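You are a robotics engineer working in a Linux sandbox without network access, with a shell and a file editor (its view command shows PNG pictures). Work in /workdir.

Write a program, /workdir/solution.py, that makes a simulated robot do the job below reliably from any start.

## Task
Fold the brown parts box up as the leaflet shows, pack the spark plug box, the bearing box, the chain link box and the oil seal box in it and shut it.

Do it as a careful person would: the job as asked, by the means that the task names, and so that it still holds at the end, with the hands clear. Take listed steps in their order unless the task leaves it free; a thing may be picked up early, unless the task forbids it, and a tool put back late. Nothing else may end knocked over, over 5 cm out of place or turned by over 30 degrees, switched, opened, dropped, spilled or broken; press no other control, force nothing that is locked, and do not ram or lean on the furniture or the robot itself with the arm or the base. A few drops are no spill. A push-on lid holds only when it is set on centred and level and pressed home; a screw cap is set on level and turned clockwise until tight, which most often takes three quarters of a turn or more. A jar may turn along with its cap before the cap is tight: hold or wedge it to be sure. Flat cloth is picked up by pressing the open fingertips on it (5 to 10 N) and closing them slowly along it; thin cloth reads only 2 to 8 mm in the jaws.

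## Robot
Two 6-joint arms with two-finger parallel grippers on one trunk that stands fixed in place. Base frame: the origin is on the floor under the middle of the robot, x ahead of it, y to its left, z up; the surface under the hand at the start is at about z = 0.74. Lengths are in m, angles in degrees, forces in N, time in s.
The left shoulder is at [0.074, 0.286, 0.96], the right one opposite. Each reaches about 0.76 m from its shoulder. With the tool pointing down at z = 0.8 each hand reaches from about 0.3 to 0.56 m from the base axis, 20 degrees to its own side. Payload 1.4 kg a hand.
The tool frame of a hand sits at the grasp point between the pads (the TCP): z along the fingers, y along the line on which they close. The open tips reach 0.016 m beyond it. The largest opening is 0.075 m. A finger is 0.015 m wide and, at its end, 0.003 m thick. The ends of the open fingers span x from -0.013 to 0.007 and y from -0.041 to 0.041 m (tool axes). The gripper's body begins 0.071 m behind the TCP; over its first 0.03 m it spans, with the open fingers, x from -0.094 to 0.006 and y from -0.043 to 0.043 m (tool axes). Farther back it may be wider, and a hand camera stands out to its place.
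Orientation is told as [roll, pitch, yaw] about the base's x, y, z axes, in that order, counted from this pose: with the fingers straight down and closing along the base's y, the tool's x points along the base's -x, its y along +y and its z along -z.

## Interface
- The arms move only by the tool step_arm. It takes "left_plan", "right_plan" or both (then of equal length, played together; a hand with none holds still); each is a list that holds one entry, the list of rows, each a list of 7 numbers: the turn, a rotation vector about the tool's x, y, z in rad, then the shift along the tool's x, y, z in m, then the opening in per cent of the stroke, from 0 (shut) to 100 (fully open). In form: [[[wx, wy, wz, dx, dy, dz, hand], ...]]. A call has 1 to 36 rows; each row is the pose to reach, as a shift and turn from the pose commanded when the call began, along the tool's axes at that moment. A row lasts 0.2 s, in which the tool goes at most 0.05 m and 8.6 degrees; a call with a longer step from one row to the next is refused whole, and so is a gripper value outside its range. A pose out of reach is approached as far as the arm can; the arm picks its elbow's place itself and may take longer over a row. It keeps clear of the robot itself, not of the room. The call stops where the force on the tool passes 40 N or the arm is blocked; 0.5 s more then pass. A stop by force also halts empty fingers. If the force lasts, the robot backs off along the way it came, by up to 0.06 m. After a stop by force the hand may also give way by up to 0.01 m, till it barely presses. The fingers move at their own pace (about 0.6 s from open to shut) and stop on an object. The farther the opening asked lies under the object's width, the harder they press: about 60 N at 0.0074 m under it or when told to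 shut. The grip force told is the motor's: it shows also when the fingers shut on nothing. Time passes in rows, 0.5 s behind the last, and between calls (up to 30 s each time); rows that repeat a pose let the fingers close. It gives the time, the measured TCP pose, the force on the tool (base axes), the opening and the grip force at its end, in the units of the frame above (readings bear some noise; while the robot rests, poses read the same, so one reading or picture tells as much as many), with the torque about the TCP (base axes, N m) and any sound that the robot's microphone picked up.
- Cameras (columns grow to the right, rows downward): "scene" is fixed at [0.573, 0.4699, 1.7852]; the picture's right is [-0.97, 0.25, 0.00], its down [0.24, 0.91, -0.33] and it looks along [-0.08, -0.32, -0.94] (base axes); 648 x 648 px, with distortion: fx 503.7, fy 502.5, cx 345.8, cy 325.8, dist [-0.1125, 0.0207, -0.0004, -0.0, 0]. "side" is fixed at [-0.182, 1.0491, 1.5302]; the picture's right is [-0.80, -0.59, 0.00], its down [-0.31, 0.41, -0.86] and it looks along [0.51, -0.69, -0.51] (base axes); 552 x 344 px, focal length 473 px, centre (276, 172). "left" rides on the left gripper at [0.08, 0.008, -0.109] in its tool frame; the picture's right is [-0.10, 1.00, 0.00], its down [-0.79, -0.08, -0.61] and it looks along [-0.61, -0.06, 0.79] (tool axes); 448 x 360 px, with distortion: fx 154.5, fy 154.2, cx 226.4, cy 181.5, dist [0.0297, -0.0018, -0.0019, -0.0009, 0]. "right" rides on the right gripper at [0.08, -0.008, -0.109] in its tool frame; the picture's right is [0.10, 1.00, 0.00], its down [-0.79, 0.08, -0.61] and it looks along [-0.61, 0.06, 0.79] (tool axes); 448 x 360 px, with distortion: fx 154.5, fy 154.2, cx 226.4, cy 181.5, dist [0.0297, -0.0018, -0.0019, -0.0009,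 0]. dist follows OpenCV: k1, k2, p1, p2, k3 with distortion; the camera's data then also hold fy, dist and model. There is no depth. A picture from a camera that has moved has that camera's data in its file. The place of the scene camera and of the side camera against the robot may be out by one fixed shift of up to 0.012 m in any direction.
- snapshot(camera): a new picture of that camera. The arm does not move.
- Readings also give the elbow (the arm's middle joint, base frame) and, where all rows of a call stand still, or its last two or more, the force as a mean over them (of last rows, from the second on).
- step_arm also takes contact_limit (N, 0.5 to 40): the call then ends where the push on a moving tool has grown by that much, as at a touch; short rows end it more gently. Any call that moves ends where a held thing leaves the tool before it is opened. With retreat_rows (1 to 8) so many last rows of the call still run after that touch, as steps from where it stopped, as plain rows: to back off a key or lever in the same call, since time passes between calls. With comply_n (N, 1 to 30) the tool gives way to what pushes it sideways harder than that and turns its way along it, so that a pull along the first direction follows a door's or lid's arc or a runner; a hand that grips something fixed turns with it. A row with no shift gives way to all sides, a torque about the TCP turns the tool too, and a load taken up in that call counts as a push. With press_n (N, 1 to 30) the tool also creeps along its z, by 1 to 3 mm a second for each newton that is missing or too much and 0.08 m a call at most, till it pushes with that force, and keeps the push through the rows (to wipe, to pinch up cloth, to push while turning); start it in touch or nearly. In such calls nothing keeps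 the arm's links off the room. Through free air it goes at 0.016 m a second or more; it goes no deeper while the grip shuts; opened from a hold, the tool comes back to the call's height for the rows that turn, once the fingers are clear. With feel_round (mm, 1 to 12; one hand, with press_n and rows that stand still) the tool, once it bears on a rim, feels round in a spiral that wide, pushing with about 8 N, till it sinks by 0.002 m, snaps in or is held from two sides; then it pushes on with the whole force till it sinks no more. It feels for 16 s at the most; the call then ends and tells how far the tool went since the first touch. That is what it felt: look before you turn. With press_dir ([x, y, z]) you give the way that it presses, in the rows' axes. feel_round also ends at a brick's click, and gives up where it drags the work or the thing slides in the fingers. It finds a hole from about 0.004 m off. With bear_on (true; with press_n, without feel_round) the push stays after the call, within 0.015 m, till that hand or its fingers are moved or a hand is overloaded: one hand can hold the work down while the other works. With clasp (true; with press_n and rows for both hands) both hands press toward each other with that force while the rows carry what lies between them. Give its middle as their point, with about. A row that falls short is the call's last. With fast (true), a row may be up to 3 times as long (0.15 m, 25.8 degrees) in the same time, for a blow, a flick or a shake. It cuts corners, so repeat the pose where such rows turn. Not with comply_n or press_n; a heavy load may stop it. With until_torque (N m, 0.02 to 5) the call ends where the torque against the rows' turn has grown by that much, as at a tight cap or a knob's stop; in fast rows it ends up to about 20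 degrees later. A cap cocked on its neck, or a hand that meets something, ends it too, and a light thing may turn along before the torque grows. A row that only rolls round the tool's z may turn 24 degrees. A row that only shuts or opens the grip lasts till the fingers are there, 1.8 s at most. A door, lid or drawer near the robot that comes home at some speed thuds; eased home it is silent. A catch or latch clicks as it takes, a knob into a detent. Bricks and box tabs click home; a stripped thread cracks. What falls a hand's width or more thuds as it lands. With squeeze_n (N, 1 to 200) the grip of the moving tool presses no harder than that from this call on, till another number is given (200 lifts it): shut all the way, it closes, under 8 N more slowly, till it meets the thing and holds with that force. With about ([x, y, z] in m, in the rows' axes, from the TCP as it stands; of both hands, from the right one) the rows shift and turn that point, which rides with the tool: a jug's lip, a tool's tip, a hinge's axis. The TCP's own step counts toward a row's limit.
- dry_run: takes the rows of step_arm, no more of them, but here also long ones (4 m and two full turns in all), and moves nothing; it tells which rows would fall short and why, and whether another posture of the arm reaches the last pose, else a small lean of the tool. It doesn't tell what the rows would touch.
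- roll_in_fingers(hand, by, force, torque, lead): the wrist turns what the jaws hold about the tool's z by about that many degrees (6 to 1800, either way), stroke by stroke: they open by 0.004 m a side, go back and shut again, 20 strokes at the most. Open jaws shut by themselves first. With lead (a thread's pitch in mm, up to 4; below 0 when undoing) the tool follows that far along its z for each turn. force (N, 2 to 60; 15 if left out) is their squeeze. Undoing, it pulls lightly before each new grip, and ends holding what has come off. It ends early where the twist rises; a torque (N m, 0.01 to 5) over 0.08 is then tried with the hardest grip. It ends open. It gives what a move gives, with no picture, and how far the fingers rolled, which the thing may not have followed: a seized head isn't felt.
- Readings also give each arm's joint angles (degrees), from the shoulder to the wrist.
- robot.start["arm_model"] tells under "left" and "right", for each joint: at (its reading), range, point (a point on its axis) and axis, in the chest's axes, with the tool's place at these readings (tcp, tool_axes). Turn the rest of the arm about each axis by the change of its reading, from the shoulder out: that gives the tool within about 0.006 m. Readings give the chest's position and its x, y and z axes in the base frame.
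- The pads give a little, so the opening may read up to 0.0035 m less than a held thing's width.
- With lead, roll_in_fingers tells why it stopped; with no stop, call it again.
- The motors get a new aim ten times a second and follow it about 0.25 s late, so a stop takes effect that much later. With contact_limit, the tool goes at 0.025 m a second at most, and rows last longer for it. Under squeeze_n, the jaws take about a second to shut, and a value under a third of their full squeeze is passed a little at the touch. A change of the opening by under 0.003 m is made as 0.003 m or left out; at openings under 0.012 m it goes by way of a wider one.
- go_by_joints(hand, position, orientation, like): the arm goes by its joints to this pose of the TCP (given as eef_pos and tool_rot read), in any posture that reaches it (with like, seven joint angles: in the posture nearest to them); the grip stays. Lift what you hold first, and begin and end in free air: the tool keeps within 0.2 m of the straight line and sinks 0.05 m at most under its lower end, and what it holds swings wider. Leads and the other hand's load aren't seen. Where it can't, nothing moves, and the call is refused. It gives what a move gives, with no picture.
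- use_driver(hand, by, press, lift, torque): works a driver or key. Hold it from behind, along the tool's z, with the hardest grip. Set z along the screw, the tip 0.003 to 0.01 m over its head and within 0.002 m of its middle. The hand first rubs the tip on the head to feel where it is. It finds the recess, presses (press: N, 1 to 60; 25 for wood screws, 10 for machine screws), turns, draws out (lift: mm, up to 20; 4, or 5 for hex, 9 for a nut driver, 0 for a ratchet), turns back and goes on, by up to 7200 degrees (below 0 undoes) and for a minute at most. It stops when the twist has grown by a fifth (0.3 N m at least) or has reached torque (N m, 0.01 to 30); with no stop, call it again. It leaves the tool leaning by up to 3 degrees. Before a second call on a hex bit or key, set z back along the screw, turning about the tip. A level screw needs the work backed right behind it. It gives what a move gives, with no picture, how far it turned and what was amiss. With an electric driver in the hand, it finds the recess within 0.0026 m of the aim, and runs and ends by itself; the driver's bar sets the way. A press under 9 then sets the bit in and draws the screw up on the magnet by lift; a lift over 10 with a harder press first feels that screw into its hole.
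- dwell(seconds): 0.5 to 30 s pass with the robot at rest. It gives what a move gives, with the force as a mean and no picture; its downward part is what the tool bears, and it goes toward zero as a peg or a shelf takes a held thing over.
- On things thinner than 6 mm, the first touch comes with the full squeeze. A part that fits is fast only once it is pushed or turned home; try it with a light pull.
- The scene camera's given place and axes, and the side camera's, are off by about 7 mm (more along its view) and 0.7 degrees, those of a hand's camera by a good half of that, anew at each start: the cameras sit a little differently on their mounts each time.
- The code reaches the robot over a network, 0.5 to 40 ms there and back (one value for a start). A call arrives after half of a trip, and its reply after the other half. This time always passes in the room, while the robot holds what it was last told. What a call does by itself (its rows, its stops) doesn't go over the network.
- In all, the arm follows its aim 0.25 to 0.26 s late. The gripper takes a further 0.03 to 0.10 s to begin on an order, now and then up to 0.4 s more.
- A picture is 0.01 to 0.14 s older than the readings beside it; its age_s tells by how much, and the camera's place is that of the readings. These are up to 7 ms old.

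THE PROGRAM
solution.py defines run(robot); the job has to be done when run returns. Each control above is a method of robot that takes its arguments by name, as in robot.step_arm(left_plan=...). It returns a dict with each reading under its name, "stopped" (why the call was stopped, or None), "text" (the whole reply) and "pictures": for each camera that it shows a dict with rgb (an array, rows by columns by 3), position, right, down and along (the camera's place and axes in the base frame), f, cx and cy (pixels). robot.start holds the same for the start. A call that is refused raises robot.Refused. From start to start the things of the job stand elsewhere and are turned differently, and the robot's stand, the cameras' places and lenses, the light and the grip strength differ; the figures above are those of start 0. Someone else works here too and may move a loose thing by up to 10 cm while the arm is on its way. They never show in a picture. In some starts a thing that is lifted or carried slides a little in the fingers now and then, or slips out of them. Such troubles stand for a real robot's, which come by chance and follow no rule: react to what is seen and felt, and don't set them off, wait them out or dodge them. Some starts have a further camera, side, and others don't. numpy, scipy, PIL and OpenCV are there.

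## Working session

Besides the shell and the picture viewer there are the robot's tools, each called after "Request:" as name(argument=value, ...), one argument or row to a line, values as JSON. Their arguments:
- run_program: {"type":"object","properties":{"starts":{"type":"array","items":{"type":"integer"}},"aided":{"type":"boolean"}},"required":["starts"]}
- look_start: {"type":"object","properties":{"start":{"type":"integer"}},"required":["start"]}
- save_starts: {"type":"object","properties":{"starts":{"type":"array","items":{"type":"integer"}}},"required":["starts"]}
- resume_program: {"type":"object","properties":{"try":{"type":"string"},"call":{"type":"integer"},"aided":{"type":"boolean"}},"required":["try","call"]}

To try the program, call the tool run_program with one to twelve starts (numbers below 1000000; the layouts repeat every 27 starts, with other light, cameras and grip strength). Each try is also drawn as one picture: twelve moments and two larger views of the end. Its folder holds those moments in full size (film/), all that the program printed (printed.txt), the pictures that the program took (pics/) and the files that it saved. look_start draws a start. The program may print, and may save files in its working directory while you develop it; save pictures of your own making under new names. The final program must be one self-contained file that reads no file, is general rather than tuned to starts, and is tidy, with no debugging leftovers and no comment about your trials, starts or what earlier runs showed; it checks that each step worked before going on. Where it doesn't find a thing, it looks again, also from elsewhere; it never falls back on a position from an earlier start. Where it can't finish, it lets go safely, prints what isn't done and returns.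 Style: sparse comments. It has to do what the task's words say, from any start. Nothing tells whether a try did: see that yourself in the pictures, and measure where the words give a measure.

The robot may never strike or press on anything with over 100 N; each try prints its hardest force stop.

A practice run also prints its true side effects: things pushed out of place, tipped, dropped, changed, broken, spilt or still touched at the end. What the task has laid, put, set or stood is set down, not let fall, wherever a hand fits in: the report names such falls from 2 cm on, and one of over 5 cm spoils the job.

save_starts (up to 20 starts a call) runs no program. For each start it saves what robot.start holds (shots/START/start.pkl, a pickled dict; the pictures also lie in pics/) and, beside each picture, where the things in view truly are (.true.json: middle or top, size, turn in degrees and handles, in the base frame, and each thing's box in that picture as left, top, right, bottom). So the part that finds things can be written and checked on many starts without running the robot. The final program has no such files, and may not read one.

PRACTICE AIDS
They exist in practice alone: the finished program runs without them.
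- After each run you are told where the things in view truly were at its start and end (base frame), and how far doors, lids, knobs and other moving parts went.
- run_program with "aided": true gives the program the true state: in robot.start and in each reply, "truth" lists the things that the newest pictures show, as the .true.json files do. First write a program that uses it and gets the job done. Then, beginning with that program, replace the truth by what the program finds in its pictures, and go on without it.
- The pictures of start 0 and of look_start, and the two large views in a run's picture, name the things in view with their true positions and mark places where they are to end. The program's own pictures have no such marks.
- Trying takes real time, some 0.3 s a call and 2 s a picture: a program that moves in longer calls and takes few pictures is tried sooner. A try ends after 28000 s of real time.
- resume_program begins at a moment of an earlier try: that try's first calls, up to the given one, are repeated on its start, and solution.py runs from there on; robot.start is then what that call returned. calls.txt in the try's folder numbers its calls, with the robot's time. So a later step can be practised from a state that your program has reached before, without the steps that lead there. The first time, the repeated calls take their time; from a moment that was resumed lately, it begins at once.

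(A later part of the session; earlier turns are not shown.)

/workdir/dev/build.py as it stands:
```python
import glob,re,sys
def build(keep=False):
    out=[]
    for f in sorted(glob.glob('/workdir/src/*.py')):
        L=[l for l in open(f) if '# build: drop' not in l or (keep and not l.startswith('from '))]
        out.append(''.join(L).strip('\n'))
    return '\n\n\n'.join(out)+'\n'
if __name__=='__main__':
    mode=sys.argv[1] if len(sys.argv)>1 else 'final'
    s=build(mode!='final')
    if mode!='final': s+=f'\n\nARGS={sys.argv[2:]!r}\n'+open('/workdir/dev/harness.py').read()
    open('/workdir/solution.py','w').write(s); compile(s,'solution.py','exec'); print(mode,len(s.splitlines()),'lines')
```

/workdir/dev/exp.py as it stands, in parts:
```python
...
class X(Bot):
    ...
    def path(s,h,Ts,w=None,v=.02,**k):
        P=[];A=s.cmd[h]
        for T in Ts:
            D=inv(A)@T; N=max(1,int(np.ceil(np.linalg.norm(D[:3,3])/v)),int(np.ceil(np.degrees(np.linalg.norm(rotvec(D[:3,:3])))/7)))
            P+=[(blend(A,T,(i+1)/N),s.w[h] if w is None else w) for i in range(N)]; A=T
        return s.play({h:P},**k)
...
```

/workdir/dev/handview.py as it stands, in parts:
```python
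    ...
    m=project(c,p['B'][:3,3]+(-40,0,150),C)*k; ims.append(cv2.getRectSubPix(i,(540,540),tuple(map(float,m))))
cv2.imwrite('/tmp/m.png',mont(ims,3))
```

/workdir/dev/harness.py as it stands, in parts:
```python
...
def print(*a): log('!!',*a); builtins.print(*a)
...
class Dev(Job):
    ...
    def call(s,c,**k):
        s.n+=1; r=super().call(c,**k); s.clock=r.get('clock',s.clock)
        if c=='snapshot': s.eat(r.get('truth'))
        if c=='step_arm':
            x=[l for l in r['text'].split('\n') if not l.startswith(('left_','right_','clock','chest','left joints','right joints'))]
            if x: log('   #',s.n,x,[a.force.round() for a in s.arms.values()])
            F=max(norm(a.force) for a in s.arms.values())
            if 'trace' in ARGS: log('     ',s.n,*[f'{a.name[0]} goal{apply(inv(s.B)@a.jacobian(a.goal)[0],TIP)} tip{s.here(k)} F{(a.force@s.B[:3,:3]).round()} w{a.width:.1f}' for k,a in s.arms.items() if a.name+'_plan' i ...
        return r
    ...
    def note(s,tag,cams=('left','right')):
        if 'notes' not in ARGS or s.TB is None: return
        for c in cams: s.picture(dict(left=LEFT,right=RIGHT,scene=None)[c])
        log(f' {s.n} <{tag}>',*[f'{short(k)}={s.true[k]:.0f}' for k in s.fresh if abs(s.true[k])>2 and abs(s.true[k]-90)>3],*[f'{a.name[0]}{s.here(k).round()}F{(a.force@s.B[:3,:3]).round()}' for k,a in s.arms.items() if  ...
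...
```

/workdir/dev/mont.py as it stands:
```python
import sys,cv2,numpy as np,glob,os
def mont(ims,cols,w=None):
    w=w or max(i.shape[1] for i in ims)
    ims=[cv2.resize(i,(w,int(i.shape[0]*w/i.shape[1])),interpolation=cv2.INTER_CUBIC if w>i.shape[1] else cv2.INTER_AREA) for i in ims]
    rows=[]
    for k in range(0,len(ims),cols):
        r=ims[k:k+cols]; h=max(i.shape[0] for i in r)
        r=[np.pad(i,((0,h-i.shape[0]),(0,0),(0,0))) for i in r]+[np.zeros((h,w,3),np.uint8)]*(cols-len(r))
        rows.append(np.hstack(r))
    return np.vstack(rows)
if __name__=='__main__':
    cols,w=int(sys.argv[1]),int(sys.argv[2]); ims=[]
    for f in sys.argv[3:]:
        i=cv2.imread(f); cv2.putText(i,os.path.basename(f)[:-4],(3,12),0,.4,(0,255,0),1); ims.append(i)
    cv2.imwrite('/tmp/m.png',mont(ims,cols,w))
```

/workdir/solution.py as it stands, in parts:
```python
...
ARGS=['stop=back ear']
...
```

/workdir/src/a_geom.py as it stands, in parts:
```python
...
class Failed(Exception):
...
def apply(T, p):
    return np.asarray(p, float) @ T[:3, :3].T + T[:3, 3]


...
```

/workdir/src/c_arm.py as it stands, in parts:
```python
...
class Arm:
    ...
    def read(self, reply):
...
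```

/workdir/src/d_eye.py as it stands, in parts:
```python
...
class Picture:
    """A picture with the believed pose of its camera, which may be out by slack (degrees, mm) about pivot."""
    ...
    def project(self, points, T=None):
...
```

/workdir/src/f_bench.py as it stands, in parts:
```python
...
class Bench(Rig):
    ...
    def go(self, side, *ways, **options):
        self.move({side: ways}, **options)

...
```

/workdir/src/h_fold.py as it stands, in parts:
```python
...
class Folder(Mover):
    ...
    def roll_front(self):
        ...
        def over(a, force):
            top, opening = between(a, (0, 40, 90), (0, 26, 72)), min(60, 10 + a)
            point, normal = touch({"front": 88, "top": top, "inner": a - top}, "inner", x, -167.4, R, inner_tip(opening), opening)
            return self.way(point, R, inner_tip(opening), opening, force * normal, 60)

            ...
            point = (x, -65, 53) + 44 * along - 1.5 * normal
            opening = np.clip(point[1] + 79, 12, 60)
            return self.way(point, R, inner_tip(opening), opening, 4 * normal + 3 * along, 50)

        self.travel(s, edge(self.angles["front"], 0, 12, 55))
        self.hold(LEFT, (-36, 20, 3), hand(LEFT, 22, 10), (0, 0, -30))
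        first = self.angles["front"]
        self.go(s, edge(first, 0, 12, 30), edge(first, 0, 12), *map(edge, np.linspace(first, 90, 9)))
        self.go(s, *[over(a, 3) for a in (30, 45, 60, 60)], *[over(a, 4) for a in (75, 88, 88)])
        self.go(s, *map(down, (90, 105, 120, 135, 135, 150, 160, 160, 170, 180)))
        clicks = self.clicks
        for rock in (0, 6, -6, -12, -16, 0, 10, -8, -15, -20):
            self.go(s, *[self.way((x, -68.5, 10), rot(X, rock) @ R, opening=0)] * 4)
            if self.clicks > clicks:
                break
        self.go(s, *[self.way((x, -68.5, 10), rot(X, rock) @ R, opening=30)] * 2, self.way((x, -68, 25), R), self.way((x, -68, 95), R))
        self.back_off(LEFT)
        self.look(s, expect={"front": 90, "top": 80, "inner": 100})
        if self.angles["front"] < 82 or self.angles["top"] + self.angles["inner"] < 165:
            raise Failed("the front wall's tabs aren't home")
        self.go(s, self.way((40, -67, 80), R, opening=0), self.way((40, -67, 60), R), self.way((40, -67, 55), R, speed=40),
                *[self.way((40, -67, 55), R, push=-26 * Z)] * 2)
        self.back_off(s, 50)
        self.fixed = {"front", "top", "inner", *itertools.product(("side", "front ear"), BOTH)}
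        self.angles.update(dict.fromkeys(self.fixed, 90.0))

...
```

```bash
cd /workdir; sed -n 1,112p dev/prim.py; grep -v "stops so far" runs/061_start23/log.txt | cut -c1-260 | tail -50; ls runs/061_start23 runs/061_start23/film | head -60
```

```text
from lab import *
def finger(w):
    z=np.arange(16,-72,-2.); t=np.interp(-z,[-16,0,20,38,55,71],[1.4,3.9,8.7,16,26,26]); back=np.maximum(z-19,-70)
    P=[np.c_[x+0*z,s*(w/2+y)+0*z,z] for s in(1,-1) for x in (8,back,(8+back)/2) for y in (0,t)]
    return np.vstack(P)
def inside(name,p,m=0):
    O=np.array(PANELS[name][3],float); E=np.roll(O,-1,0)-O; d=p[:,None,:2]-O
    c=(E[:,0]*d[...,1]-E[:,1]*d[...,0])/norm(E); a=np.sign(np.sum(O[:,0]*np.roll(O[:,1],-1)-O[:,1]*np.roll(O[:,0],-1)))
    return (a*c>-m).all(1)
def touch(angles,name,x,y,R,tip=TIP,w=0):
    T=fold(angles)[name]; P=apply(T,(x,y,0)); L=apply(inv(T),(finger(w)-tip)@R.T+P)
    k=inside(name,L,.5); return P-T[:3,2]*max(0,L[k,2].max()),T[:3,2]
def hold(b,s,x,y,out=20,back=10,N=20,f=(0,0),turn=0,z=3):
    R=hand(out,back,s,turn); b.held=(s,vec(x,y,z),R)
    b.go(s,b.W(vec(x,y,z)-R[:,2]*70,R,w=0),b.W(vec(x,y,z)-R[:,2]*8,R),b.W((x,y,z),R,v=40),b.W((x,y,z),R,push=(0,0,-N)),b.W((x,y,z),R,push=(*f,-N)))
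def unhold(b,up=85):
    s,p,R=b.held; b.go(s,b.W(p,R),b.W(p-R[:,2]*up,R))
def lift(b,s,H,u,L,R,w,F,fmax,top):
    W=b.W; cam=(b.arms[s].name,); H=vec(*H,0); u=vec(*u,0)
    tip=TIP+(0,np.sign(R[:,1]@u)*w/2,0)
    b.go(s,W(H+u*(L+10)+70*Z,R,tip,w),W(H+u*(L+10)+20*Z,R,tip),W(H+u*(L+7)+6*Z,R,tip,v=40),W(H+u*(L+6),R,tip,v=25),W(H+u*L,R,tip,v=20,push=-3*u-2*Z),W(H+u*L,R,tip,push=-3*u-12*Z))
    log('  seat',b.here(s,tip)); z=b.here(s,tip)[2]; ways=[W(H+u*L+z*Z,R,tip,push=-F*u-14*Z)]
    for a in range(0,top+1,5):
        f=min(fmax,a/5); r=u*cos(a)+Z*sin(a); t=Z*cos(a)-u*sin(a); c=u*cos(a/2)+Z*sin(a/2)
        ways.append(W(H+r*L+z*Z,R,tip,push=-F*min(1,1.3-a/70)*c+f*t,v=20*L/50))
    b.go(s,*ways); b.rep(f'lift{a}',s,tip,cam)
    p=b.here(s,tip); b.go(s,W(p,R,tip),W(H+u*(L+10)+p[2]*.7*Z,R,tip)); b.rep('off',s,tip,cam)
def sweep(b,s,name,x,y,R,A,f=3,v=50,hinge=None,tip=TIP,w=0,lead=0):
    ways=[]
    for a in A:
        p,n=touch({**b.angles,(hinge or name):a},name,x,y,R,tip,w); ways.append(b.W(p+n*lead,R,tip,w,push=f*n,v=v))
    return ways
def side(b,s,hold_s=5,over=140):
    W=b.W; cam=(b.arms[s].name,); k=('side',s)
    b.move({s:[W((s*160,0,90),hand(10,5,s))],-s:[W((-s*40,0,90),hand(22,10,-s),w=0)]})
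    hold(b,-s,-s*10,0,22,N=33,f=(s*8,0))
    lift(b,s,(s*96.5,0),(s,0),51.5,hand(8,0,s),30,26,2.5,40)
    R=hand(28,6,s)
    b.go(s,W((s*160,0,22),R,w=0),W((s*156,0,8),R),*sweep(b,s,k,s*138,0,R,[*range(20,over,10),over],f=4)); b.rep('138',s,TIP,cam)
    b.wait(hold_s)
    b.go(s,*sweep(b,s,k,s*140,0,R,(120,100,80,65),f=0),W((s*140,0,80),R)); b.expect({k:78}); b.rep('off',s,TIP,cam+('scene',))
def ear(b,s,e,stops=((-15,0,15,30,45,60,75,90),(105,120,135,150,160))):
    W=b.W; cam=(b.arms[s].name,); k=('front ear' if e<0 else 'back ear',s); I=np.interp; A=dict(b.angles)
    def R(a):
        if e<0: return hand(I(a,[0,45,90,150],[32,25,12,5]),I(a,[0,45,110,150],[15,28,28,15]),s,I(a,[0,60,120],[-10,-30,0]))
        return hand(I(a,[0,45,90,150],[32,20,8,3]),I(a,[0,45,110,150],[0,0,0,0]),s,0)
    def at(a,f=1.2,v=70):
        p,n=touch({**A,k:a},k,s*I(a,[30,90],[113,128]),e*I(a,[30,90],[120,113]),R(a)); return W(p,R(a),w=0,push=f*n,v=v)
    a0=A.get(k,0)-15; p=apply(inv(b.B),at(a0).point); b.go(s,W(p-R(0)[:,2]*70,R(0),w=0),at(a0))
    for st in stops: b.go(s,*map(at,st)); b.rep(f'ear{st[-1]}',s,TIP,cam)
    b.wait(2)
    w=[at(a,f=0,v=100) for a in range(st[-1]-15,60,-15)]; p=apply(inv(b.B),w[-1].point)
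    b.go(s,*w,W(p+Z*60,R(70))); b.expect({k:80}); b.rep('off',s,TIP,cam+('scene',))
def upright(b,s,to=92):
    W=b.W; cam=(b.arms[s].name,); k=('side',s); R=hand(20,6,s)
    b.go(s,W((s*135,-20,85),R),*sweep(b,s,k,s*138,-20,R,(55,70,80,to),f=1.5)); b.rep('pushed',s,TIP,cam)
    b.go(s,*sweep(b,s,k,s*138,-20,R,(70,),f=0),W((s*125,-20,85),R)); b.rep('off',s,TIP,cam)
def drag(b,goal,N=9,mu=1.):
    B=b.B; R={s:rot(Z,-90)@hand(15,10,s) for s in(-1,1)}
    P={s:apply(inv(B),B[:3,3]+rot(Z,-wrap(yaw_of(goal)-yaw_of(B))/2)@vec(0,-s*122,3)) for s in(-1,1)}
    at=lambda s,t,z=0: apply(blend(B,goal,t),P[s])+z*Z
    b.move({s:[Way(at(s,0,60),R[s],opening=0),Way(at(s,0,8),R[s]),Way(at(s,0),R[s],speed=40),Way(at(s,0),R[s],push=-N*Z)] for s in(-1,1)})
    n=int(max(norm(at(s,1)-at(s,0)) for s in(-1,1))/10)+1
    b.move({s:[Way(at(s,t),R[s],push=-N*Z+mu*N*unit(at(s,t)-at(s,t-.01))) for t in np.linspace(0,1,n+1)[1:]]+[Way(at(s,1),R[s],push=-N*Z),Way(at(s,1),R[s]),Way(at(s,1,70),R[s])] for s in(-1,1)})
    b.rep('dragged')
def front_up(b,s):
    W=b.W; x=s*55; R=hand(14,5,s,90)
    b.go(s,W((s*90,-150,100),hand(5,0,s,45)),W((x,-185,90),R))
    lift(b,s,(x,-71.6),(0,-1),112.4,R,30,24,1.8,45); b.expect(front=30)
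def roll(b,s,x=55):
    W=b.W; x=s*x; cam=(b.arms[s].name,); R=hand(16,3,s,90); g=np.sign(R[1,1]); tip=lambda w: TIP+(0,g*(w/2+.7),0)
    A=dict(b.angles); a0=A['front']; assert a0>5
    def at(a,phi,w=60,f=2,r=38,v=60):
        p,n=touch({**A,'front':a,'top':(t:=np.interp(phi,[0,40,90,120,180],[0,26,72,85,90])),'inner':phi-t},'inner',x,-129.4-r,R,tip(w),w); return W(p,R,tip(w),w,push=f*n,v=v)
    phi=A.get('top',0)+A.get('inner',0)
    def edge(a,out=0,up=0,f=3):
        Ra=hand(16,np.interp(a,[40,90],[16,3]),s,90); E=on_card({**A,'front':a},'inner',x,-184)
        d=np.interp(a,[15,90],[12,18]); return W(E+Ra[:,2]*d+(0,-out-1.5-.12*d,up),Ra,TIP,0,push=(0,f*(out==0),f*cos(a)*(out==0)),v=70)
    b.go(s,edge(a0,12,40),edge(a0,12),*[edge(a) for a in np.linspace(a0,90,9)]); b.rep('up',s,TIP,cam+('scene',))
    b.go(s,*[at(88,k,f=3,w=min(60,10+k)) for k in (30,45,60)]); b.rep('60',s,tip(60),cam)
    b.go(s,*[at(88,k,f=4) for k in (75,88)]); b.rep('88',s,tip(60),cam)
    def arc(phi,r=44,f=4,pull=3,v=50):
        d=Y*sin(phi)+Z*cos(phi); n=Y*cos(phi)-Z*sin(phi); P=vec(x,-65,53)+r*d-1.5*n; w=float(np.clip(P[1]+79,12,60))
        return W(P,R,tip(w),w,push=f*n+pull*d,v=v)
    b.go(s,arc(90),arc(105)); b.rep('105',s,tip(b.arms[s].width),cam)
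    b.go(s,arc(120),arc(135)); b.rep('135',s,tip(b.arms[s].width),cam)
    b.go(s,arc(150),arc(160)); b.rep('160',s,tip(b.arms[s].width),cam)
    b.go(s,arc(170),arc(180)); b.rep('180',s,tip(b.arms[s].width),cam); b.ck('180')
    rock(b,s,x)
def rock(b,s,x):
    W=b.W; cam=(b.arms[s].name,); R=hand(16,2,s,90)
    for a in (0,6,-6,-12,-18,0):
        b.go(s,*[W((x,-68.5,10),rot(X,a)@R,TIP,0)]*(3 if a else 4),squeeze_n=200); b.rep(f'rock{a}',s,TIP,cam)
    b.go(s,W((x,-68,10),R,TIP,30),squeeze_n=200); b.rep('open',s,TIP,cam)
    b.go(s,W((x,-68,100),R,TIP,30)); b.rep('up',s,TIP,cam+('scene',))
def which(robot): return {0.434:0,0.424:19,0.458:23}[robot.start['truth'][0]['centre'][0]]
def tilt(b,s,e,deg=50,back=-3,y=0,N=30):
    W=b.W; cam=(b.arms[s].name,); k=('side',s); a=b.angles[k]; O=vec(0,0,0)
    def at(a,M=np.eye(4),r=30,**kw):
        T=M@turn_about(*hinge(k),a-90); R=facing((0,np.tan(np.radians(back)),-1),-Y)
        return W(apply(T,(s*96.5,y,1.5+r)),T[:3,:3]@R,O,**kw)
    b.go(s,at(a,r=100,w=36),at(a,r=60),at(a,v=80))
    b.go(s,*[at(90,w=0)]*5,squeeze_n=N); b.rep('grip',s,O,cam)
    M=lambda t: turn_about(-e*X,vec(0,e*71.6,0),t)
    B=b.B
    b.go(s,*[at(90,M(t),push=-3*Z) for t in np.linspace(0,deg,8)[1:]]); b.rep('tilted',s,O,cam+('scene',)); b.B=B
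    b.go(s,*[at(90,M(t),push=-1*Z) for t in np.linspace(deg,0,8)[1:]],at(90,w=30),at(90,r=100),squeeze_n=200); b.rep('down',s,O,cam+('scene',))
def shift(b,s,goal,y=0,N=30):
    W=b.W; cam=(b.arms[s].name,); k=('side',s); O=vec(0,0,0); R=hand(0,8,s); B=b.B
    at=lambda r=30,**kw: W((s*96.5,y,1.5+r),R,O,**kw)
    b.go(s,at(100,w=36),at(60),at(v=80)); b.go(s,*[at(w=0)]*5,squeeze_n=N)
    ways=[]
0 t=0 cpu=2 FIND THE BLANK
 3 first_sight box(472,85,-102) err(-4,14,0.4) m 59
 4 calibrate box(472,85,-102) err(-4,14,0.4) m 60
 19 calibrate box(473,85,-102) err(-4,14,0.4) m 59
  calib [ 1.2 -2.1  1.9 -4.7  1.   0.6] [-4.  2. -2.] [-0.1 -0.3  0.1  1.   1.4 -3.7] [ 6. -0. -3.] box(467,81,-102) err(1,9,-0.3) items 4
19 t=36 cpu=7 LAY THE BLANK READY
   place [460.  60. -90.] 1.3s
 24 stay box(466,80,-102) err(2,9,-0.1) m 46 27 26 [ 0 -1  0] [2 3 2]
 28 drag box(467,65,-96) err(3,8,0.1) m 48 24 25 [ 0 -1  0] [ 0 -1  0]
 31 calibrate box(468,65,-96) err(3,8,-0.0) m 68
   no sight 60 1
 62 calibrate box(468,65,-96) err(3,8,-0.0) m 68
  calib [ 1.6 -0.1  1.2 -6.   0.9  0.5] [-5.  3.  9.] [-0.1  0.3 -0.4  0.7  1.7 -3.2] [ 5. -2.  1.] box(468,63,-96) err(5,9,-0.5) items 4
62 t=103 cpu=17 FOLD THE RIGHT SIDE
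 66 stay box(468,62,-96) err(6,9,-0.3) m 62 28 [1 1 1]
 72 fold_side box(468,62,-96) err(5,9,-0.3) Rs=17/19 m 56 20 [1 0 1]
 77 fold_side box(469,62,-96) err(5,9,-0.4) Rs=82/82 Rfe=-35/-35 Rbe=-37/-36 m 90 41 [-2  1  2]
77 t=135 cpu=20 FOLD THE LEFT SIDE
 81 stay box(468,62,-96) err(5,9,-0.4) Rs=82/82 Rfe=-36/-35 Rbe=-37/-36 m 50 33 [ 0 -1  1]
 87 fold_side box(469,63,-96) err(5,10,-0.5) Ls=15/15 Rs=83/82 Rfe=-35/-35 Rbe=-37/-36 m 36 20 [0 0 1]
 92 fold_side box(469,63,-96) err(5,10,-0.3) Ls=83/82 Lfe=-36/-36 Lbe=-34/-36 Rs=83/82 Rfe=-36/-35 Rbe=-37/-36 m 57 52 [-1  0  1]
92 t=164 cpu=23 FOLD THE LEFT FRONT EAR
 96 stay box(469,63,-96) err(5,10,-0.4) Ls=82/82 Lfe=-36/-36 Lbe=-34 Rs=83/82 Rfe=-37/-35 Rbe=-38/-36 m 105 58 [-2  0  1]
 102 fold_ear box(469,64,-96) err(5,9,-0.3) Ls=82/82 Lfe=85/82 Lbe=-34 Rs=83/82 Rfe=-37/-35 Rbe=-38/-36 m 81 50 [1 0 0]
102 t=183 cpu=25 FOLD THE RIGHT FRONT EAR
 106 stay box(470,64,-96) err(5,9,-0.2) Ls=82/82 Lfe=85/82 Lbe=-35/-35 Rs=83/82 Rfe=-37/-35 Rbe=-38 m 90 60 [-3  1  1]
 112 fold_ear box(470,63,-96) err(5,9,-0.4) Ls=83/82 Lfe=84/82 Lbe=-35/-36 Rs=84/82 Rfe=85/82 Rbe=-37 m 76 50 [0 1 0]
112 t=202 cpu=26 LOCK THE FRONT WALL
 116 stay box(469,64,-96) err(4,9,-0.5) Ls=83/82 Lfe=84/82 Lbe=-36 Rs=83/82 Rfe=84/82 Rbe=-37/-35 m 97 30 [2 2 1]
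 123 tip_over box(475,73,-96) err(5,9,-1.5) front=20/18 Ls=82/81 Lfe=83/81 Lbe=-36 Rs=82/82 Rfe=83/81 Rbe=-37/-35 m 103 38 [2 3 1]
 127 stay box(475,72,-96) err(6,9,-1.1) front=19/18 Ls=83/81 Lfe=83/81 Lbe=-36/-34 Rs=83/82 Rfe=82/81 Rbe=-37 m 68 55 [ 0  1 -1]
 145 roll_front box(480,68,-94) err(6,9,-0.8) front=49/52 top=64/37 inner=42/71 Ls=83/81 Lfe=83/82 Lbe=-36/-34 Rs=84/82 Rfe=82/82 Rbe=-37/-35 m 51 53 [0 1 0]
!! lock the front wall: the front wall's tabs aren't home
145 t=262 cpu=30 LOCK THE FRONT WALL
 152 inspect box(480,69,-94) err(5,9,-1.0) front=50/52 top=63/37 inner=40/71 flap=-6 Ls=82/81 Lfe=83/82 Lbe=-35/-34 Rs=82/82 Rfe=82/82 Rbe=-35 m 132
 158 inspect box(480,69,-94) err(5,8,-0.9) front=50/52 top=61/37 inner=47/71 flap=-4 Ls=82/81 Lfe=83/82 Lbe=-33/-34 Rs=82/82 Rfe=90/82 Rbe=-33/-35 m 131 97 85 [-2  0  1] [ 1  3 -2]
158 t=290 cpu=41 LOCK THE FRONT WALL
 162 stay box(480,69,-94) err(6,9,-0.8) front=51/52 top=61/37 inner=46/71 flap=-4 Ls=82/81 Lfe=83/82 Lbe=-34/-34 Rs=83/82 Rfe=90/82 Rbe=-33/-35 m 57 58 [-2  3  0]
   gap 16 call 176
   gap 17 call 177
 180 roll_front box(482,49,-94) err(7,9,-0.9) front=38/7 top=83/34 inner=100/73 flap=-4 Ls=83/80 Lfe=83/82 Lbe=-33/-28 Rs=84/82 Rfe=90/82 Rbe=-32/-27 m 41 53 [ 1  2 -1]
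!! lock the front wall: the front wall's tabs aren't home
180 t=337 cpu=44 LOCK THE FRONT WALL
 187 inspect box(482,50,-94) err(5,9,-1.2) front=89/7 top=89/34 inner=101/73 flap=-4 Ls=80/80 Lfe=82/82 Lbe=-30/-28 Rs=82/82 Rfe=83/82 Rbe=-28 m 100
 193 inspect box(481,50,-94) err(5,8,-1.3) front=2/7 top=70/34 inner=49/73 flap=-3 Ls=81/80 Lfe=83/82 Lbe=-28/-28 Rs=83/82 Rfe=83/82 Rbe=-26/-27 m 124 84 88 [-2 -2  1] [0 4 1]
END 195 t=376 undone ['lock the front wall']
runs/061_start23:
calls.txt
ck_0.pkl
ck_102.pkl
ck_112.pkl
ck_145.pkl
ck_158.pkl
ck_180.pkl
ck_19.pkl
ck_62.pkl
ck_77.pkl
ck_92.pkl
film
film.png
log.txt
pics
pics.pkl
printed.txt
solution.py

runs/061_start23/film:
00_0s.png
01_27s.png
02_44s.png
03_74s.png
04_110s.png
05_135s.png
06_162s.png
07_201s.png
08_242s.png
09_304s.png
10_337s.png
11_376s.png
```

```bash
cd /workdir; ls runs/061_start23/pics | tail -42 | grep png | tr '\n' ' '; cat dev/vis.py; sed -n 125,148p runs/061_start23/calls.txt | cut -c1-200
```

```text
127_right.png 133_scene.png 134_right.png 137_scene.png 138_right.png 145_scene.png 146_right.png 149_scene.png 150_right.png 169_scene.png 170_right.png 177_scene.png 179_left.png 182_right.png 187_scene.png 188_right.png 206_scene.png 207_right.png 214_scene.png 216_left.png 219_right.png import sys,pickle,json,time
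sys.path[:0]=['/workdir/src','/workdir/dev']
from d_eye import *
from lab import truth_state,short
from mont import mont
np.set_printoptions(precision=1,suppress=True,linewidth=200)
def draw(p,B,angles,z=2,crop=None):
    i=cv2.resize(p.rgb.clip(0,255).astype('u1')[...,::-1],None,fx=z,fy=z,interpolation=cv2.INTER_CUBIC)
    m=cv2.resize((p.robot<1e5).astype('u1'),None,fx=z,fy=z,interpolation=0); cv2.drawContours(i,cv2.findContours(m,cv2.RETR_LIST,1)[0],-1,(255,0,255),1)
    e=Edges(p,frames_of(B,angles)); c=e.find(2)
    for u,k,f in zip(p.project(e.points),c,e.free): cv2.circle(i,((u+.5)*z-.5).round().astype(int).tolist(),1,((0,255,0) if f else (255,255,0)) if k>.4 else (0,0,255),-1)
    if crop: i=cv2.getRectSubPix(i,(int(crop*z),int(crop*z*.8)),tuple(map(float,p.project(apply(B,(0,50,20)))*z)))
    return i
125 228.4 s step_arm
126 228.4 s snapshot
127 228.6 s snapshot
128 231.3 s step_arm
129 236.4 s step_arm
130 238.5 s step_arm
131 241.9 s step_arm
132 243.5 s step_arm
133 244.8 s step_arm
134 246.4 s step_arm
135 247.7 s step_arm
136 249.1 s step_arm
137 250.8 s step_arm
138 252.4 s step_arm
139 254.1 s step_arm
140 255.7 s step_arm
141 257.1 s step_arm
142 259.6 s step_arm
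143 261.8 s step_arm
144 261.8 s snapshot
145 261.9 s snapshot
146 264.5 s step_arm
147 265.3 s step_arm
148 267.0 s step_arm
```

View /workdir/runs/061_start23/film/08_242s.png

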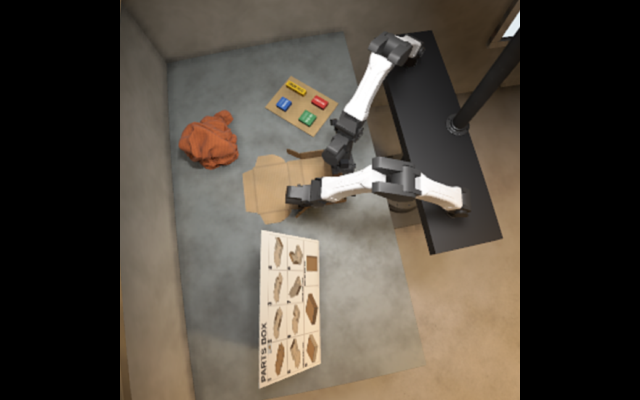

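```bash
cd /workdir; python - <<'E'
import re
p='src/h_fold.py'; s=open(p).read()
s=s.replace('''        self.go(s, *[over(a, 3) for a in (30, 45, 60, 60)], *[over(a, 4) for a in (75, 88, 88)])
        self.go(s, *map(down, (90, 105, 120, 135, 135, 150, 160, 160, 170, 180)))
''','''        self.note("up")  # build: drop
        self.go(s, *[over(a, 3) for a in (30, 45, 60, 60)])
        self.note("60")  # build: drop
        self.go(s, *[over(a, 4) for a in (75, 88, 88)])
        self.note("88")  # build: drop
        for leg in ((90, 105), (120, 135), (150, 160), (170, 180)):
            self.go(s, *map(down, leg))
            self.note(leg)  # build: drop
''')
s=s.replace('''            if self.clicks > clicks:
                break
''','''            self.note(rock)  # build: drop
            if self.clicks > clicks:
                break
''')
s=s.replace('''            raise Failed("the front wall's tabs aren't home")''','''            if "halt" in ARGS: raise Stop  # build: drop
            raise Failed("the front wall's tabs aren't home")''')
open(p,'w').write(s)
p='dev/harness.py'; s=open(p).read()
s=s.replace("'left joints','right joints'))]","'left joints','right joints','stops so far'))]")
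open(p,'w').write(s)
E
grep -m2 "stops so far" runs/061_start23/log.txt | cut -c1-200
python dev/build.py dev "stop=back ear" notes trace halt ck=061_start23/ck_112
```

```text
dev 1781 lines
```

Request:
resume_program(
  try="061_start23",
  call=112,
  aided=true,
)

```text
start 23: the program ran to its end; ended at 265 s after 71 calls; force stops 0; side effects: none; picture: runs/062_start23/film.png
truly, at the start (base frame, m): brown parts box middle [0.458, 0.084, 0.741], turned -102.0 degrees; spark plug box middle [0.504, -0.324, 0.76], turned 45.0 degrees; brown parts box inside top [0.46, 0.084, 0.743], turned -102.0 degrees; bearing box middle [0.564, -0.264, 0.758], turned 45.0 degrees; chain link box middle [0.422, -0.242, 0.758], turned 45.0 degrees; oil seal box middle [0.482, -0.182, 0.757], turned 45.0 degrees; brown parts box right front ear middle [0.338, -0.015, 0.741], turned to -0.0 degrees (shut 90.0, open 0.0); brown parts box inner wall middle [0.307, 0.116, 0.741], turned to -0.0 degrees (shut 90.0, open 0.0); brown parts box wall top middle [0.335, 0.11, 0.741], turned to -0.0 degrees (shut 90.0, open 0.0); brown parts box front wall middle [0.363, 0.104, 0.741], turned to -0.0 degrees (shut 90.0, open 0.0); brown parts box right side middle [0.434, -0.035, 0.741], turned to 0.0 degrees (shut 90.0, open 0.0); brown parts box left front ear middle [0.388, 0.224, 0.741], turned to -0.0 degrees (shut 90.0, open 0.0); brown parts box right back ear middle [0.528, -0.055, 0.741], turned to 0.0 degrees (shut 90.0, open 0.0); brown parts box left side middle [0.483, 0.204, 0.741], turned to 0.0 degrees (shut 90.0, open 0.0); brown parts box back wall middle [0.554, 0.064, 0.741], turned to -0.0 degrees (shut 90.0, open 0.0); order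 board middle [0.495, -0.251, 0.744], turned 45.0 degrees
truly, at the end (base frame, m): brown parts box middle [0.469, 0.073, 0.742], turned -94.0 degrees; spark plug box middle [0.504, -0.324, 0.76], turned 45.0 degrees; brown parts box inside top [0.47, 0.073, 0.743], turned -94.0 degrees; bearing box middle [0.564, -0.264, 0.758], turned 45.0 degrees; chain link box middle [0.422, -0.242, 0.758], turned 45.0 degrees; oil seal box middle [0.482, -0.182, 0.757], turned 45.0 degrees; brown parts box left side middle [0.476, 0.173, 0.767], turned to 81.5 degrees (shut 90.0, open 0.0); brown parts box inner wall middle [0.39, 0.078, 0.796], turned to 71.5 degrees (shut 90.0, open 0.0); brown parts box right front ear middle [0.392, 0.007, 0.771], turned to 81.7 degrees (shut 90.0, open 0.0); brown parts box wall top middle [0.366, 0.08, 0.785], turned to 38.4 degrees (shut 90.0, open 0.0); brown parts box left front ear middle [0.401, 0.149, 0.771], turned to 81.8 degrees (shut 90.0, open 0.0); brown parts box front wall middle [0.381, 0.079, 0.762], turned to 51.9 degrees (shut 90.0, open 0.0); brown parts box right side middle [0.462, -0.027, 0.767], turned to 81.7 degrees (shut 90.0, open 0.0); brown parts box left back ear middle [0.568, 0.182, 0.764], turned to -33.7 degrees (shut 90.0, open 0.0); brown parts box back wall middle [0.566, 0.066, 0.742], turned to -0.0 degrees (shut 90.0, open 0.0); brown parts box right back ear middle [0.552, -0.05, 0.764], turned to -34.9 degrees (shut 90.0, open 0.0)
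truly, parts that move: brown parts box right front ear turns from 90 (shut) to 0 (open) degrees: -0 at the start, -73.2 to 157.9 on the way, 81.7 at the end; brown parts box inner wall turns from 90 (shut) to 0 (open) degrees: -0 at the start, -0 to 122.9 on the way, 71.5 at the end; brown parts box wall top turns from 90 (shut) to 0 (open) degrees: -0 at the start, -0 to 71.4 on the way, 38.4 at the end; brown parts box front wall turns from 90 (shut) to 0 (open) degrees: -0 at the start, -0 to 91.4 on the way, 51.9 at the end; brown parts box right side turns from 90 (shut) to 0 (open) degrees: 0 at the start, 0 to 160.3 on the way, 81.7 at the end; brown parts box left front ear turns from 90 (shut) to 0 (open) degrees: -0 at the start, -66.8 to 158.2 on the way, 81.8 at the end; brown parts box right back ear turns from 90 (shut) to 0 (open) degrees: 0 at the start, -73.1 to 0 on the way, -34.9 at the end; brown parts box left side turns from 90 (shut) to 0 (open) degrees: 0 at the start, 0 to 158.6 on the way, 81.5 at the end
```

```bash
cd /workdir; dev/ll | cut -c1-230 | tail -52; cat > dev/show.py <<'E'
import sys,pickle,glob
sys.path[:0]=['/workdir/src','/workdir/dev']
from d_eye import *
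np.set_printoptions(precision=1,suppress=True,linewidth=200)
def load(run): return pickle.load(open(glob.glob(f'/workdir/runs/{run}*/pics.pkl')[0],'rb'))
def rgb(r): return cv2.imdecode(r['data']['rgb'],1)
def sheet(ims,cols,out='/tmp/m.png'):
    h=max(i.shape[0] for i in ims); w=max(i.shape[1] for i in ims)
    ims=[np.pad(i,((0,h-i.shape[0]),(0,w-i.shape[1]),(0,0))) for i in ims]; ims+=[ims[0]*0]*(-len(ims)%cols)
    cv2.imwrite(out,np.vstack([np.hstack(ims[i:i+cols]) for i in range(0,len(ims),cols)]))
def tile(r):
    i=rgb(r)[...,::-1].copy()
    if r['side'] is None:
        p=Picture({**r['data'],'rgb':i},r['T'],None); B=r['TB'] if r['TB'] is not None else r['B']
        i=cv2.resize(cv2.getRectSubPix(i,(224,180),tuple(map(float,p.project(apply(B,(0,40,20)))))),None,fx=2,fy=2,interpolation=cv2.INTER_CUBIC)
    i=(255*(i/max(np.percentile(i,99),60)).clip(0,1)**.75).astype('u1')
    cv2.putText(i,f"{r['n']} {r['side']}",(5,18),0,.6,(0,255,255),2); return i
if __name__=='__main__':
    run,a,b,cams=sys.argv[1],int(sys.argv[2]),int(sys.argv[3]),sys.argv[4]
    R=[r for r in load(run) if a<=r['n']<=b and {None:'s',-1:'l',1:'r'}[r['side']] in cams]
    sheet([tile(r) for r in R],int(sys.argv[5]) if len(sys.argv)>5 else 4); print(len(R))
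E
python dev/show.py 062 128 156 l
```

```text
== 062_start23
112 t=202 cpu=0 LOCK THE FRONT WALL
      113 l goal[-259.5 -259.9  210. ] tip[-258.6 -260.   210.5] F[1. 3. 2.] w0.0
      114 r goal[96.5 -2.8 80.6] tip[95.5 -0.3 79.5] F[ 6. -8. -0.] w32.0
 116 stay box(469,64,-96) err(4,9,-0.5) Ls=82/82 Lfe=83/82 Lbe=-36 Rs=83/82 Rfe=84/82 Rbe=-37/-35 m 98 27 [2 2 0]
      117 r goal[98.3 -2.8 15.5] tip[97.6 -2.  16. ] F[ 2. -3.  2.] w32.0
      118 r goal[96.5 -2.8 15.6] tip[95.5 -2.8 15.5] F[-7. 10.  4.] w2.2
      119 r goal[ 96.5 -50.8  67.4] tip[ 97.1 -52.4  66.8] F[-4.  2.  2.] w2.6
      120 r goal[96.5 -2.8 15.6] tip[93.1  4.3 18.6] F[ 4. -6.  7.] w2.6
      121 r goal[96.4 -2.7 85.6] tip[96.1 -1.9 81. ] F[ 1. -1. -3.] w30.4
 123 tip_over box(474,72,-96) err(5,9,-0.5) front=20/18 Ls=82/82 Lfe=84/81 Lbe=-36 Rs=82/82 Rfe=83/81 Rbe=-37/-35 m 102 34 [1 3 1]
      124 r goal[  51.7 -189.4   82.2] tip[  55.  -190.8   82.4] F[-7.  2. -1.] w0.0
      125 l goal[-61.9   8.7  67.1] tip[-63.    6.7  65.6] F[-1. -7.  1.] w0.0
 127 stay box(474,71,-96) err(6,9,-0.2) front=19/18 Ls=82/82 Lfe=83/81 Lbe=-36/-34 Rs=83/82 Rfe=83/81 Rbe=-37 m 68 50 [ 1  1 -1]
      128 l goal[-36.  20.   3.] tip[-41.5   9.2  -4.1] F[-4. -1. 28.] w0.0
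      129 r goal[ 50.  -75.9  96.6] tip[ 54.6 -95.4  96.1] F[  5. -13.   2.] w0.0
 131 <up> top=10 Lfe=85 Rfe=85 front=68 Lbe=-34 Rbe=-35 Ls=82 inner=10 Rs=82 l[-41.  10.  -4.]F[-4.  1. 29.] r[ 55. -95.  96.]F[  5. -13.   2.]
      132 r goal[ 55.  -69.   78.8] tip[ 56.  -70.   78.3] F[-4.  1.  6.] w60.2
 134 <60> top=31 Lfe=97 Rfe=97 Lbe=-34 Rbe=-35 Ls=81 inner=15 Rs=82 l[-41.  13.  -4.]F[-4.  1. 29.] r[ 56. -70.  78.]F[-4.  1.  6.]
      135 r goal[ 55.  -60.1  59.3] tip[ 55.6 -61.4  59.7] F[ 5. -6. 10.] w60.2
 137 <88> top=48 Lfe=98 Rfe=98 Lbe=-34 Rbe=-35 Ls=82 inner=37 Rs=82 l[-41.  13.  -4.]F[-4.  0. 28.] r[ 56. -61.  60.]F[ 5. -6. 10.]
      138 r goal[ 55.  -51.2  41.5] tip[ 54.4 -54.3  44. ] F[ 1. -2. 10.] w57.0
 140 <(90, 105)> top=34 Lfe=94 Rfe=94 Lbe=-34 Rbe=-35 Ls=83 inner=82 Rs=83 l[-41.  13.  -4.]F[-4. -0. 29.] r[ 54. -54.  44.]F[ 1. -2. 10.]
      141 r goal[ 55.  -56.6  21.7] tip[ 49.3 -45.9  26.1] F[ 2.  1. 11.] w46.1
 143 <(120, 135)> top=36 Lbe=-34 Rbe=-35 Ls=84 inner=94 Rs=84 l[-41.  13.  -4.]F[-5.  0. 28.] r[ 49. -46.  26.]F[ 2.  1. 11.]
      144 r goal[ 55.  -64.4  11.3] tip[ 49.1 -52.2  21.3] F[ 5.  1. 18.] w32.6
 146 <(150, 160)> top=37 Lbe=-34 Rbe=-35 Ls=85 inner=107 Rs=85 l[-41.  13.  -4.]F[-3.  0. 29.] r[ 49. -52.  21.]F[ 5.  1. 18.]
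      147 r goal[ 55.  -71.9   8.6] tip[ 49.  -57.6  20.1] F[ 3.  6. 17.] w22.1
 149 <(170, 180)> top=44 Lbe=-34 Rbe=-35 Ls=86 inner=113 Rs=86 l[-41.  13.  -4.]F[-4.  0. 28.] r[ 49. -58.  20.]F[ 3.  6. 17.]
      150 r goal[ 55.  -68.5  10. ] tip[ 50.2 -60.8  19.5] F[ 4.  2. 14.] w9.6
 152 <0> top=56 Lbe=-34 Rbe=-35 inner=122 l[-41.  13.  -4.]F[-4. -0. 29.] r[ 50. -61.  20.]F[ 4.  2. 14.]
      153 r goal[ 55.  -68.5  10. ] tip[ 49.5 -61.6  20.2] F[ 0.  8. 13.] w12.8
 155 <6> top=52 Lbe=-34 Rbe=-35 inner=122 l[-40.  13.  -3.]F[-3.  0. 28.] r[ 50. -62.  20.]F[ 0.  8. 13.]
      156 r goal[ 55.  -68.5  10. ] tip[ 51.9 -62.4  17.9] F[ 1. -1. 15.] w8.3
 158 <-6> top=59 Lbe=-34 Rbe=-35 inner=121 l[-40.  13.  -3.]F[-3. -0. 28.] r[ 52. -62.  18.]F[ 1. -1. 15.]
      159 r goal[ 55.  -68.5  10. ] tip[ 53.6 -62.2  17.4] F[  5. -10.  14.] w10.2
 161 <-12> top=61 Lbe=-34 Rbe=-35 inner=119 l[-40.  13.  -4.]F[-3.  0. 28.] r[ 54. -62.  17.]F[  5. -10.  14.]
      162 r goal[ 55.  -68.5  10. ] tip[ 53.5 -62.9  17.3] F[  4. -12.  14.] w12.5
 164 <-16> top=66 Lbe=-34 Rbe=-35 inner=114 l[-40.  14.  -3.]F[-4. -0. 28.] r[ 53. -63.  17.]F[  4. -12.  14.]
      165 r goal[ 55.  -68.5  10. ] tip[ 50.3 -62.5  17.9] F[-1.  6. 10.] w9.3
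 167 <0> top=59 Lbe=-34 Rbe=-35 inner=121 l[-40.  13.  -3.]F[-3.  0. 27.] r[ 50. -62.  18.]F[-1.  6. 10.]
      168 r goal[ 55.  -68.5  10. ] tip[ 49.1 -64.3  19.3] F[-1.  9. 13.] w14.1
 170 <10> top=48 Lbe=-34 Rbe=-35 inner=123 l[-37.  12.  -3.]F[-4.  0. 28.] r[ 49. -64.  19.]F[-1.  9. 13.]
      171 r goal[ 55.  -68.5  10. ] tip[ 52.7 -64.1  17. ] F[ 5. -8. 13.] w9.0
 173 <-8> top=62 Lbe=-34 Rbe=-35 inner=118 l[-37.  12.  -3.]F[-3. -1. 28.] r[ 53. -64.  17.]F[ 5. -8. 13.]
      174 r goal[ 55.  -68.5  10. ] tip[ 53.8 -65.3  16.7] F[  4. -13.  12.] w12.8
 176 <-15> top=68 Lbe=-34 Rbe=-35 inner=112 l[-37.  13.  -3.]F[-2. -1. 28.] r[ 54. -65.  17.]F[  4. -13.  12.]
      177 r goal[ 55.  -68.5  10. ] tip[ 55.3 -66.2  16.5] F[-4. -5. 13.] w15.7
 179 <-20> top=71 Lbe=-34 Rbe=-35 inner=109 l[-37.  13.  -3.]F[-3. -1. 27.] r[ 55. -66.  16.]F[-4. -5. 13.]
      180 r goal[ 55. -68.  95.] tip[ 56.2 -66.3  94.3] F[ 0.  0. -3.] w29.8
      181 l goal[-67.4   6.3  80.8] tip[-67.3   6.6  80. ] F[ 1.  1. -3.] w0.0
 183 roll_front box(478,66,-95) err(6,9,-0.6) front=51/52 top=39/38 inner=68/72 Ls=82/82 Lfe=83/82 Lbe=-36/-34 Rs=83/82 Rfe=83/82 Rbe=-37/-35 m 53 54 [ 0  2 -1]
9
```

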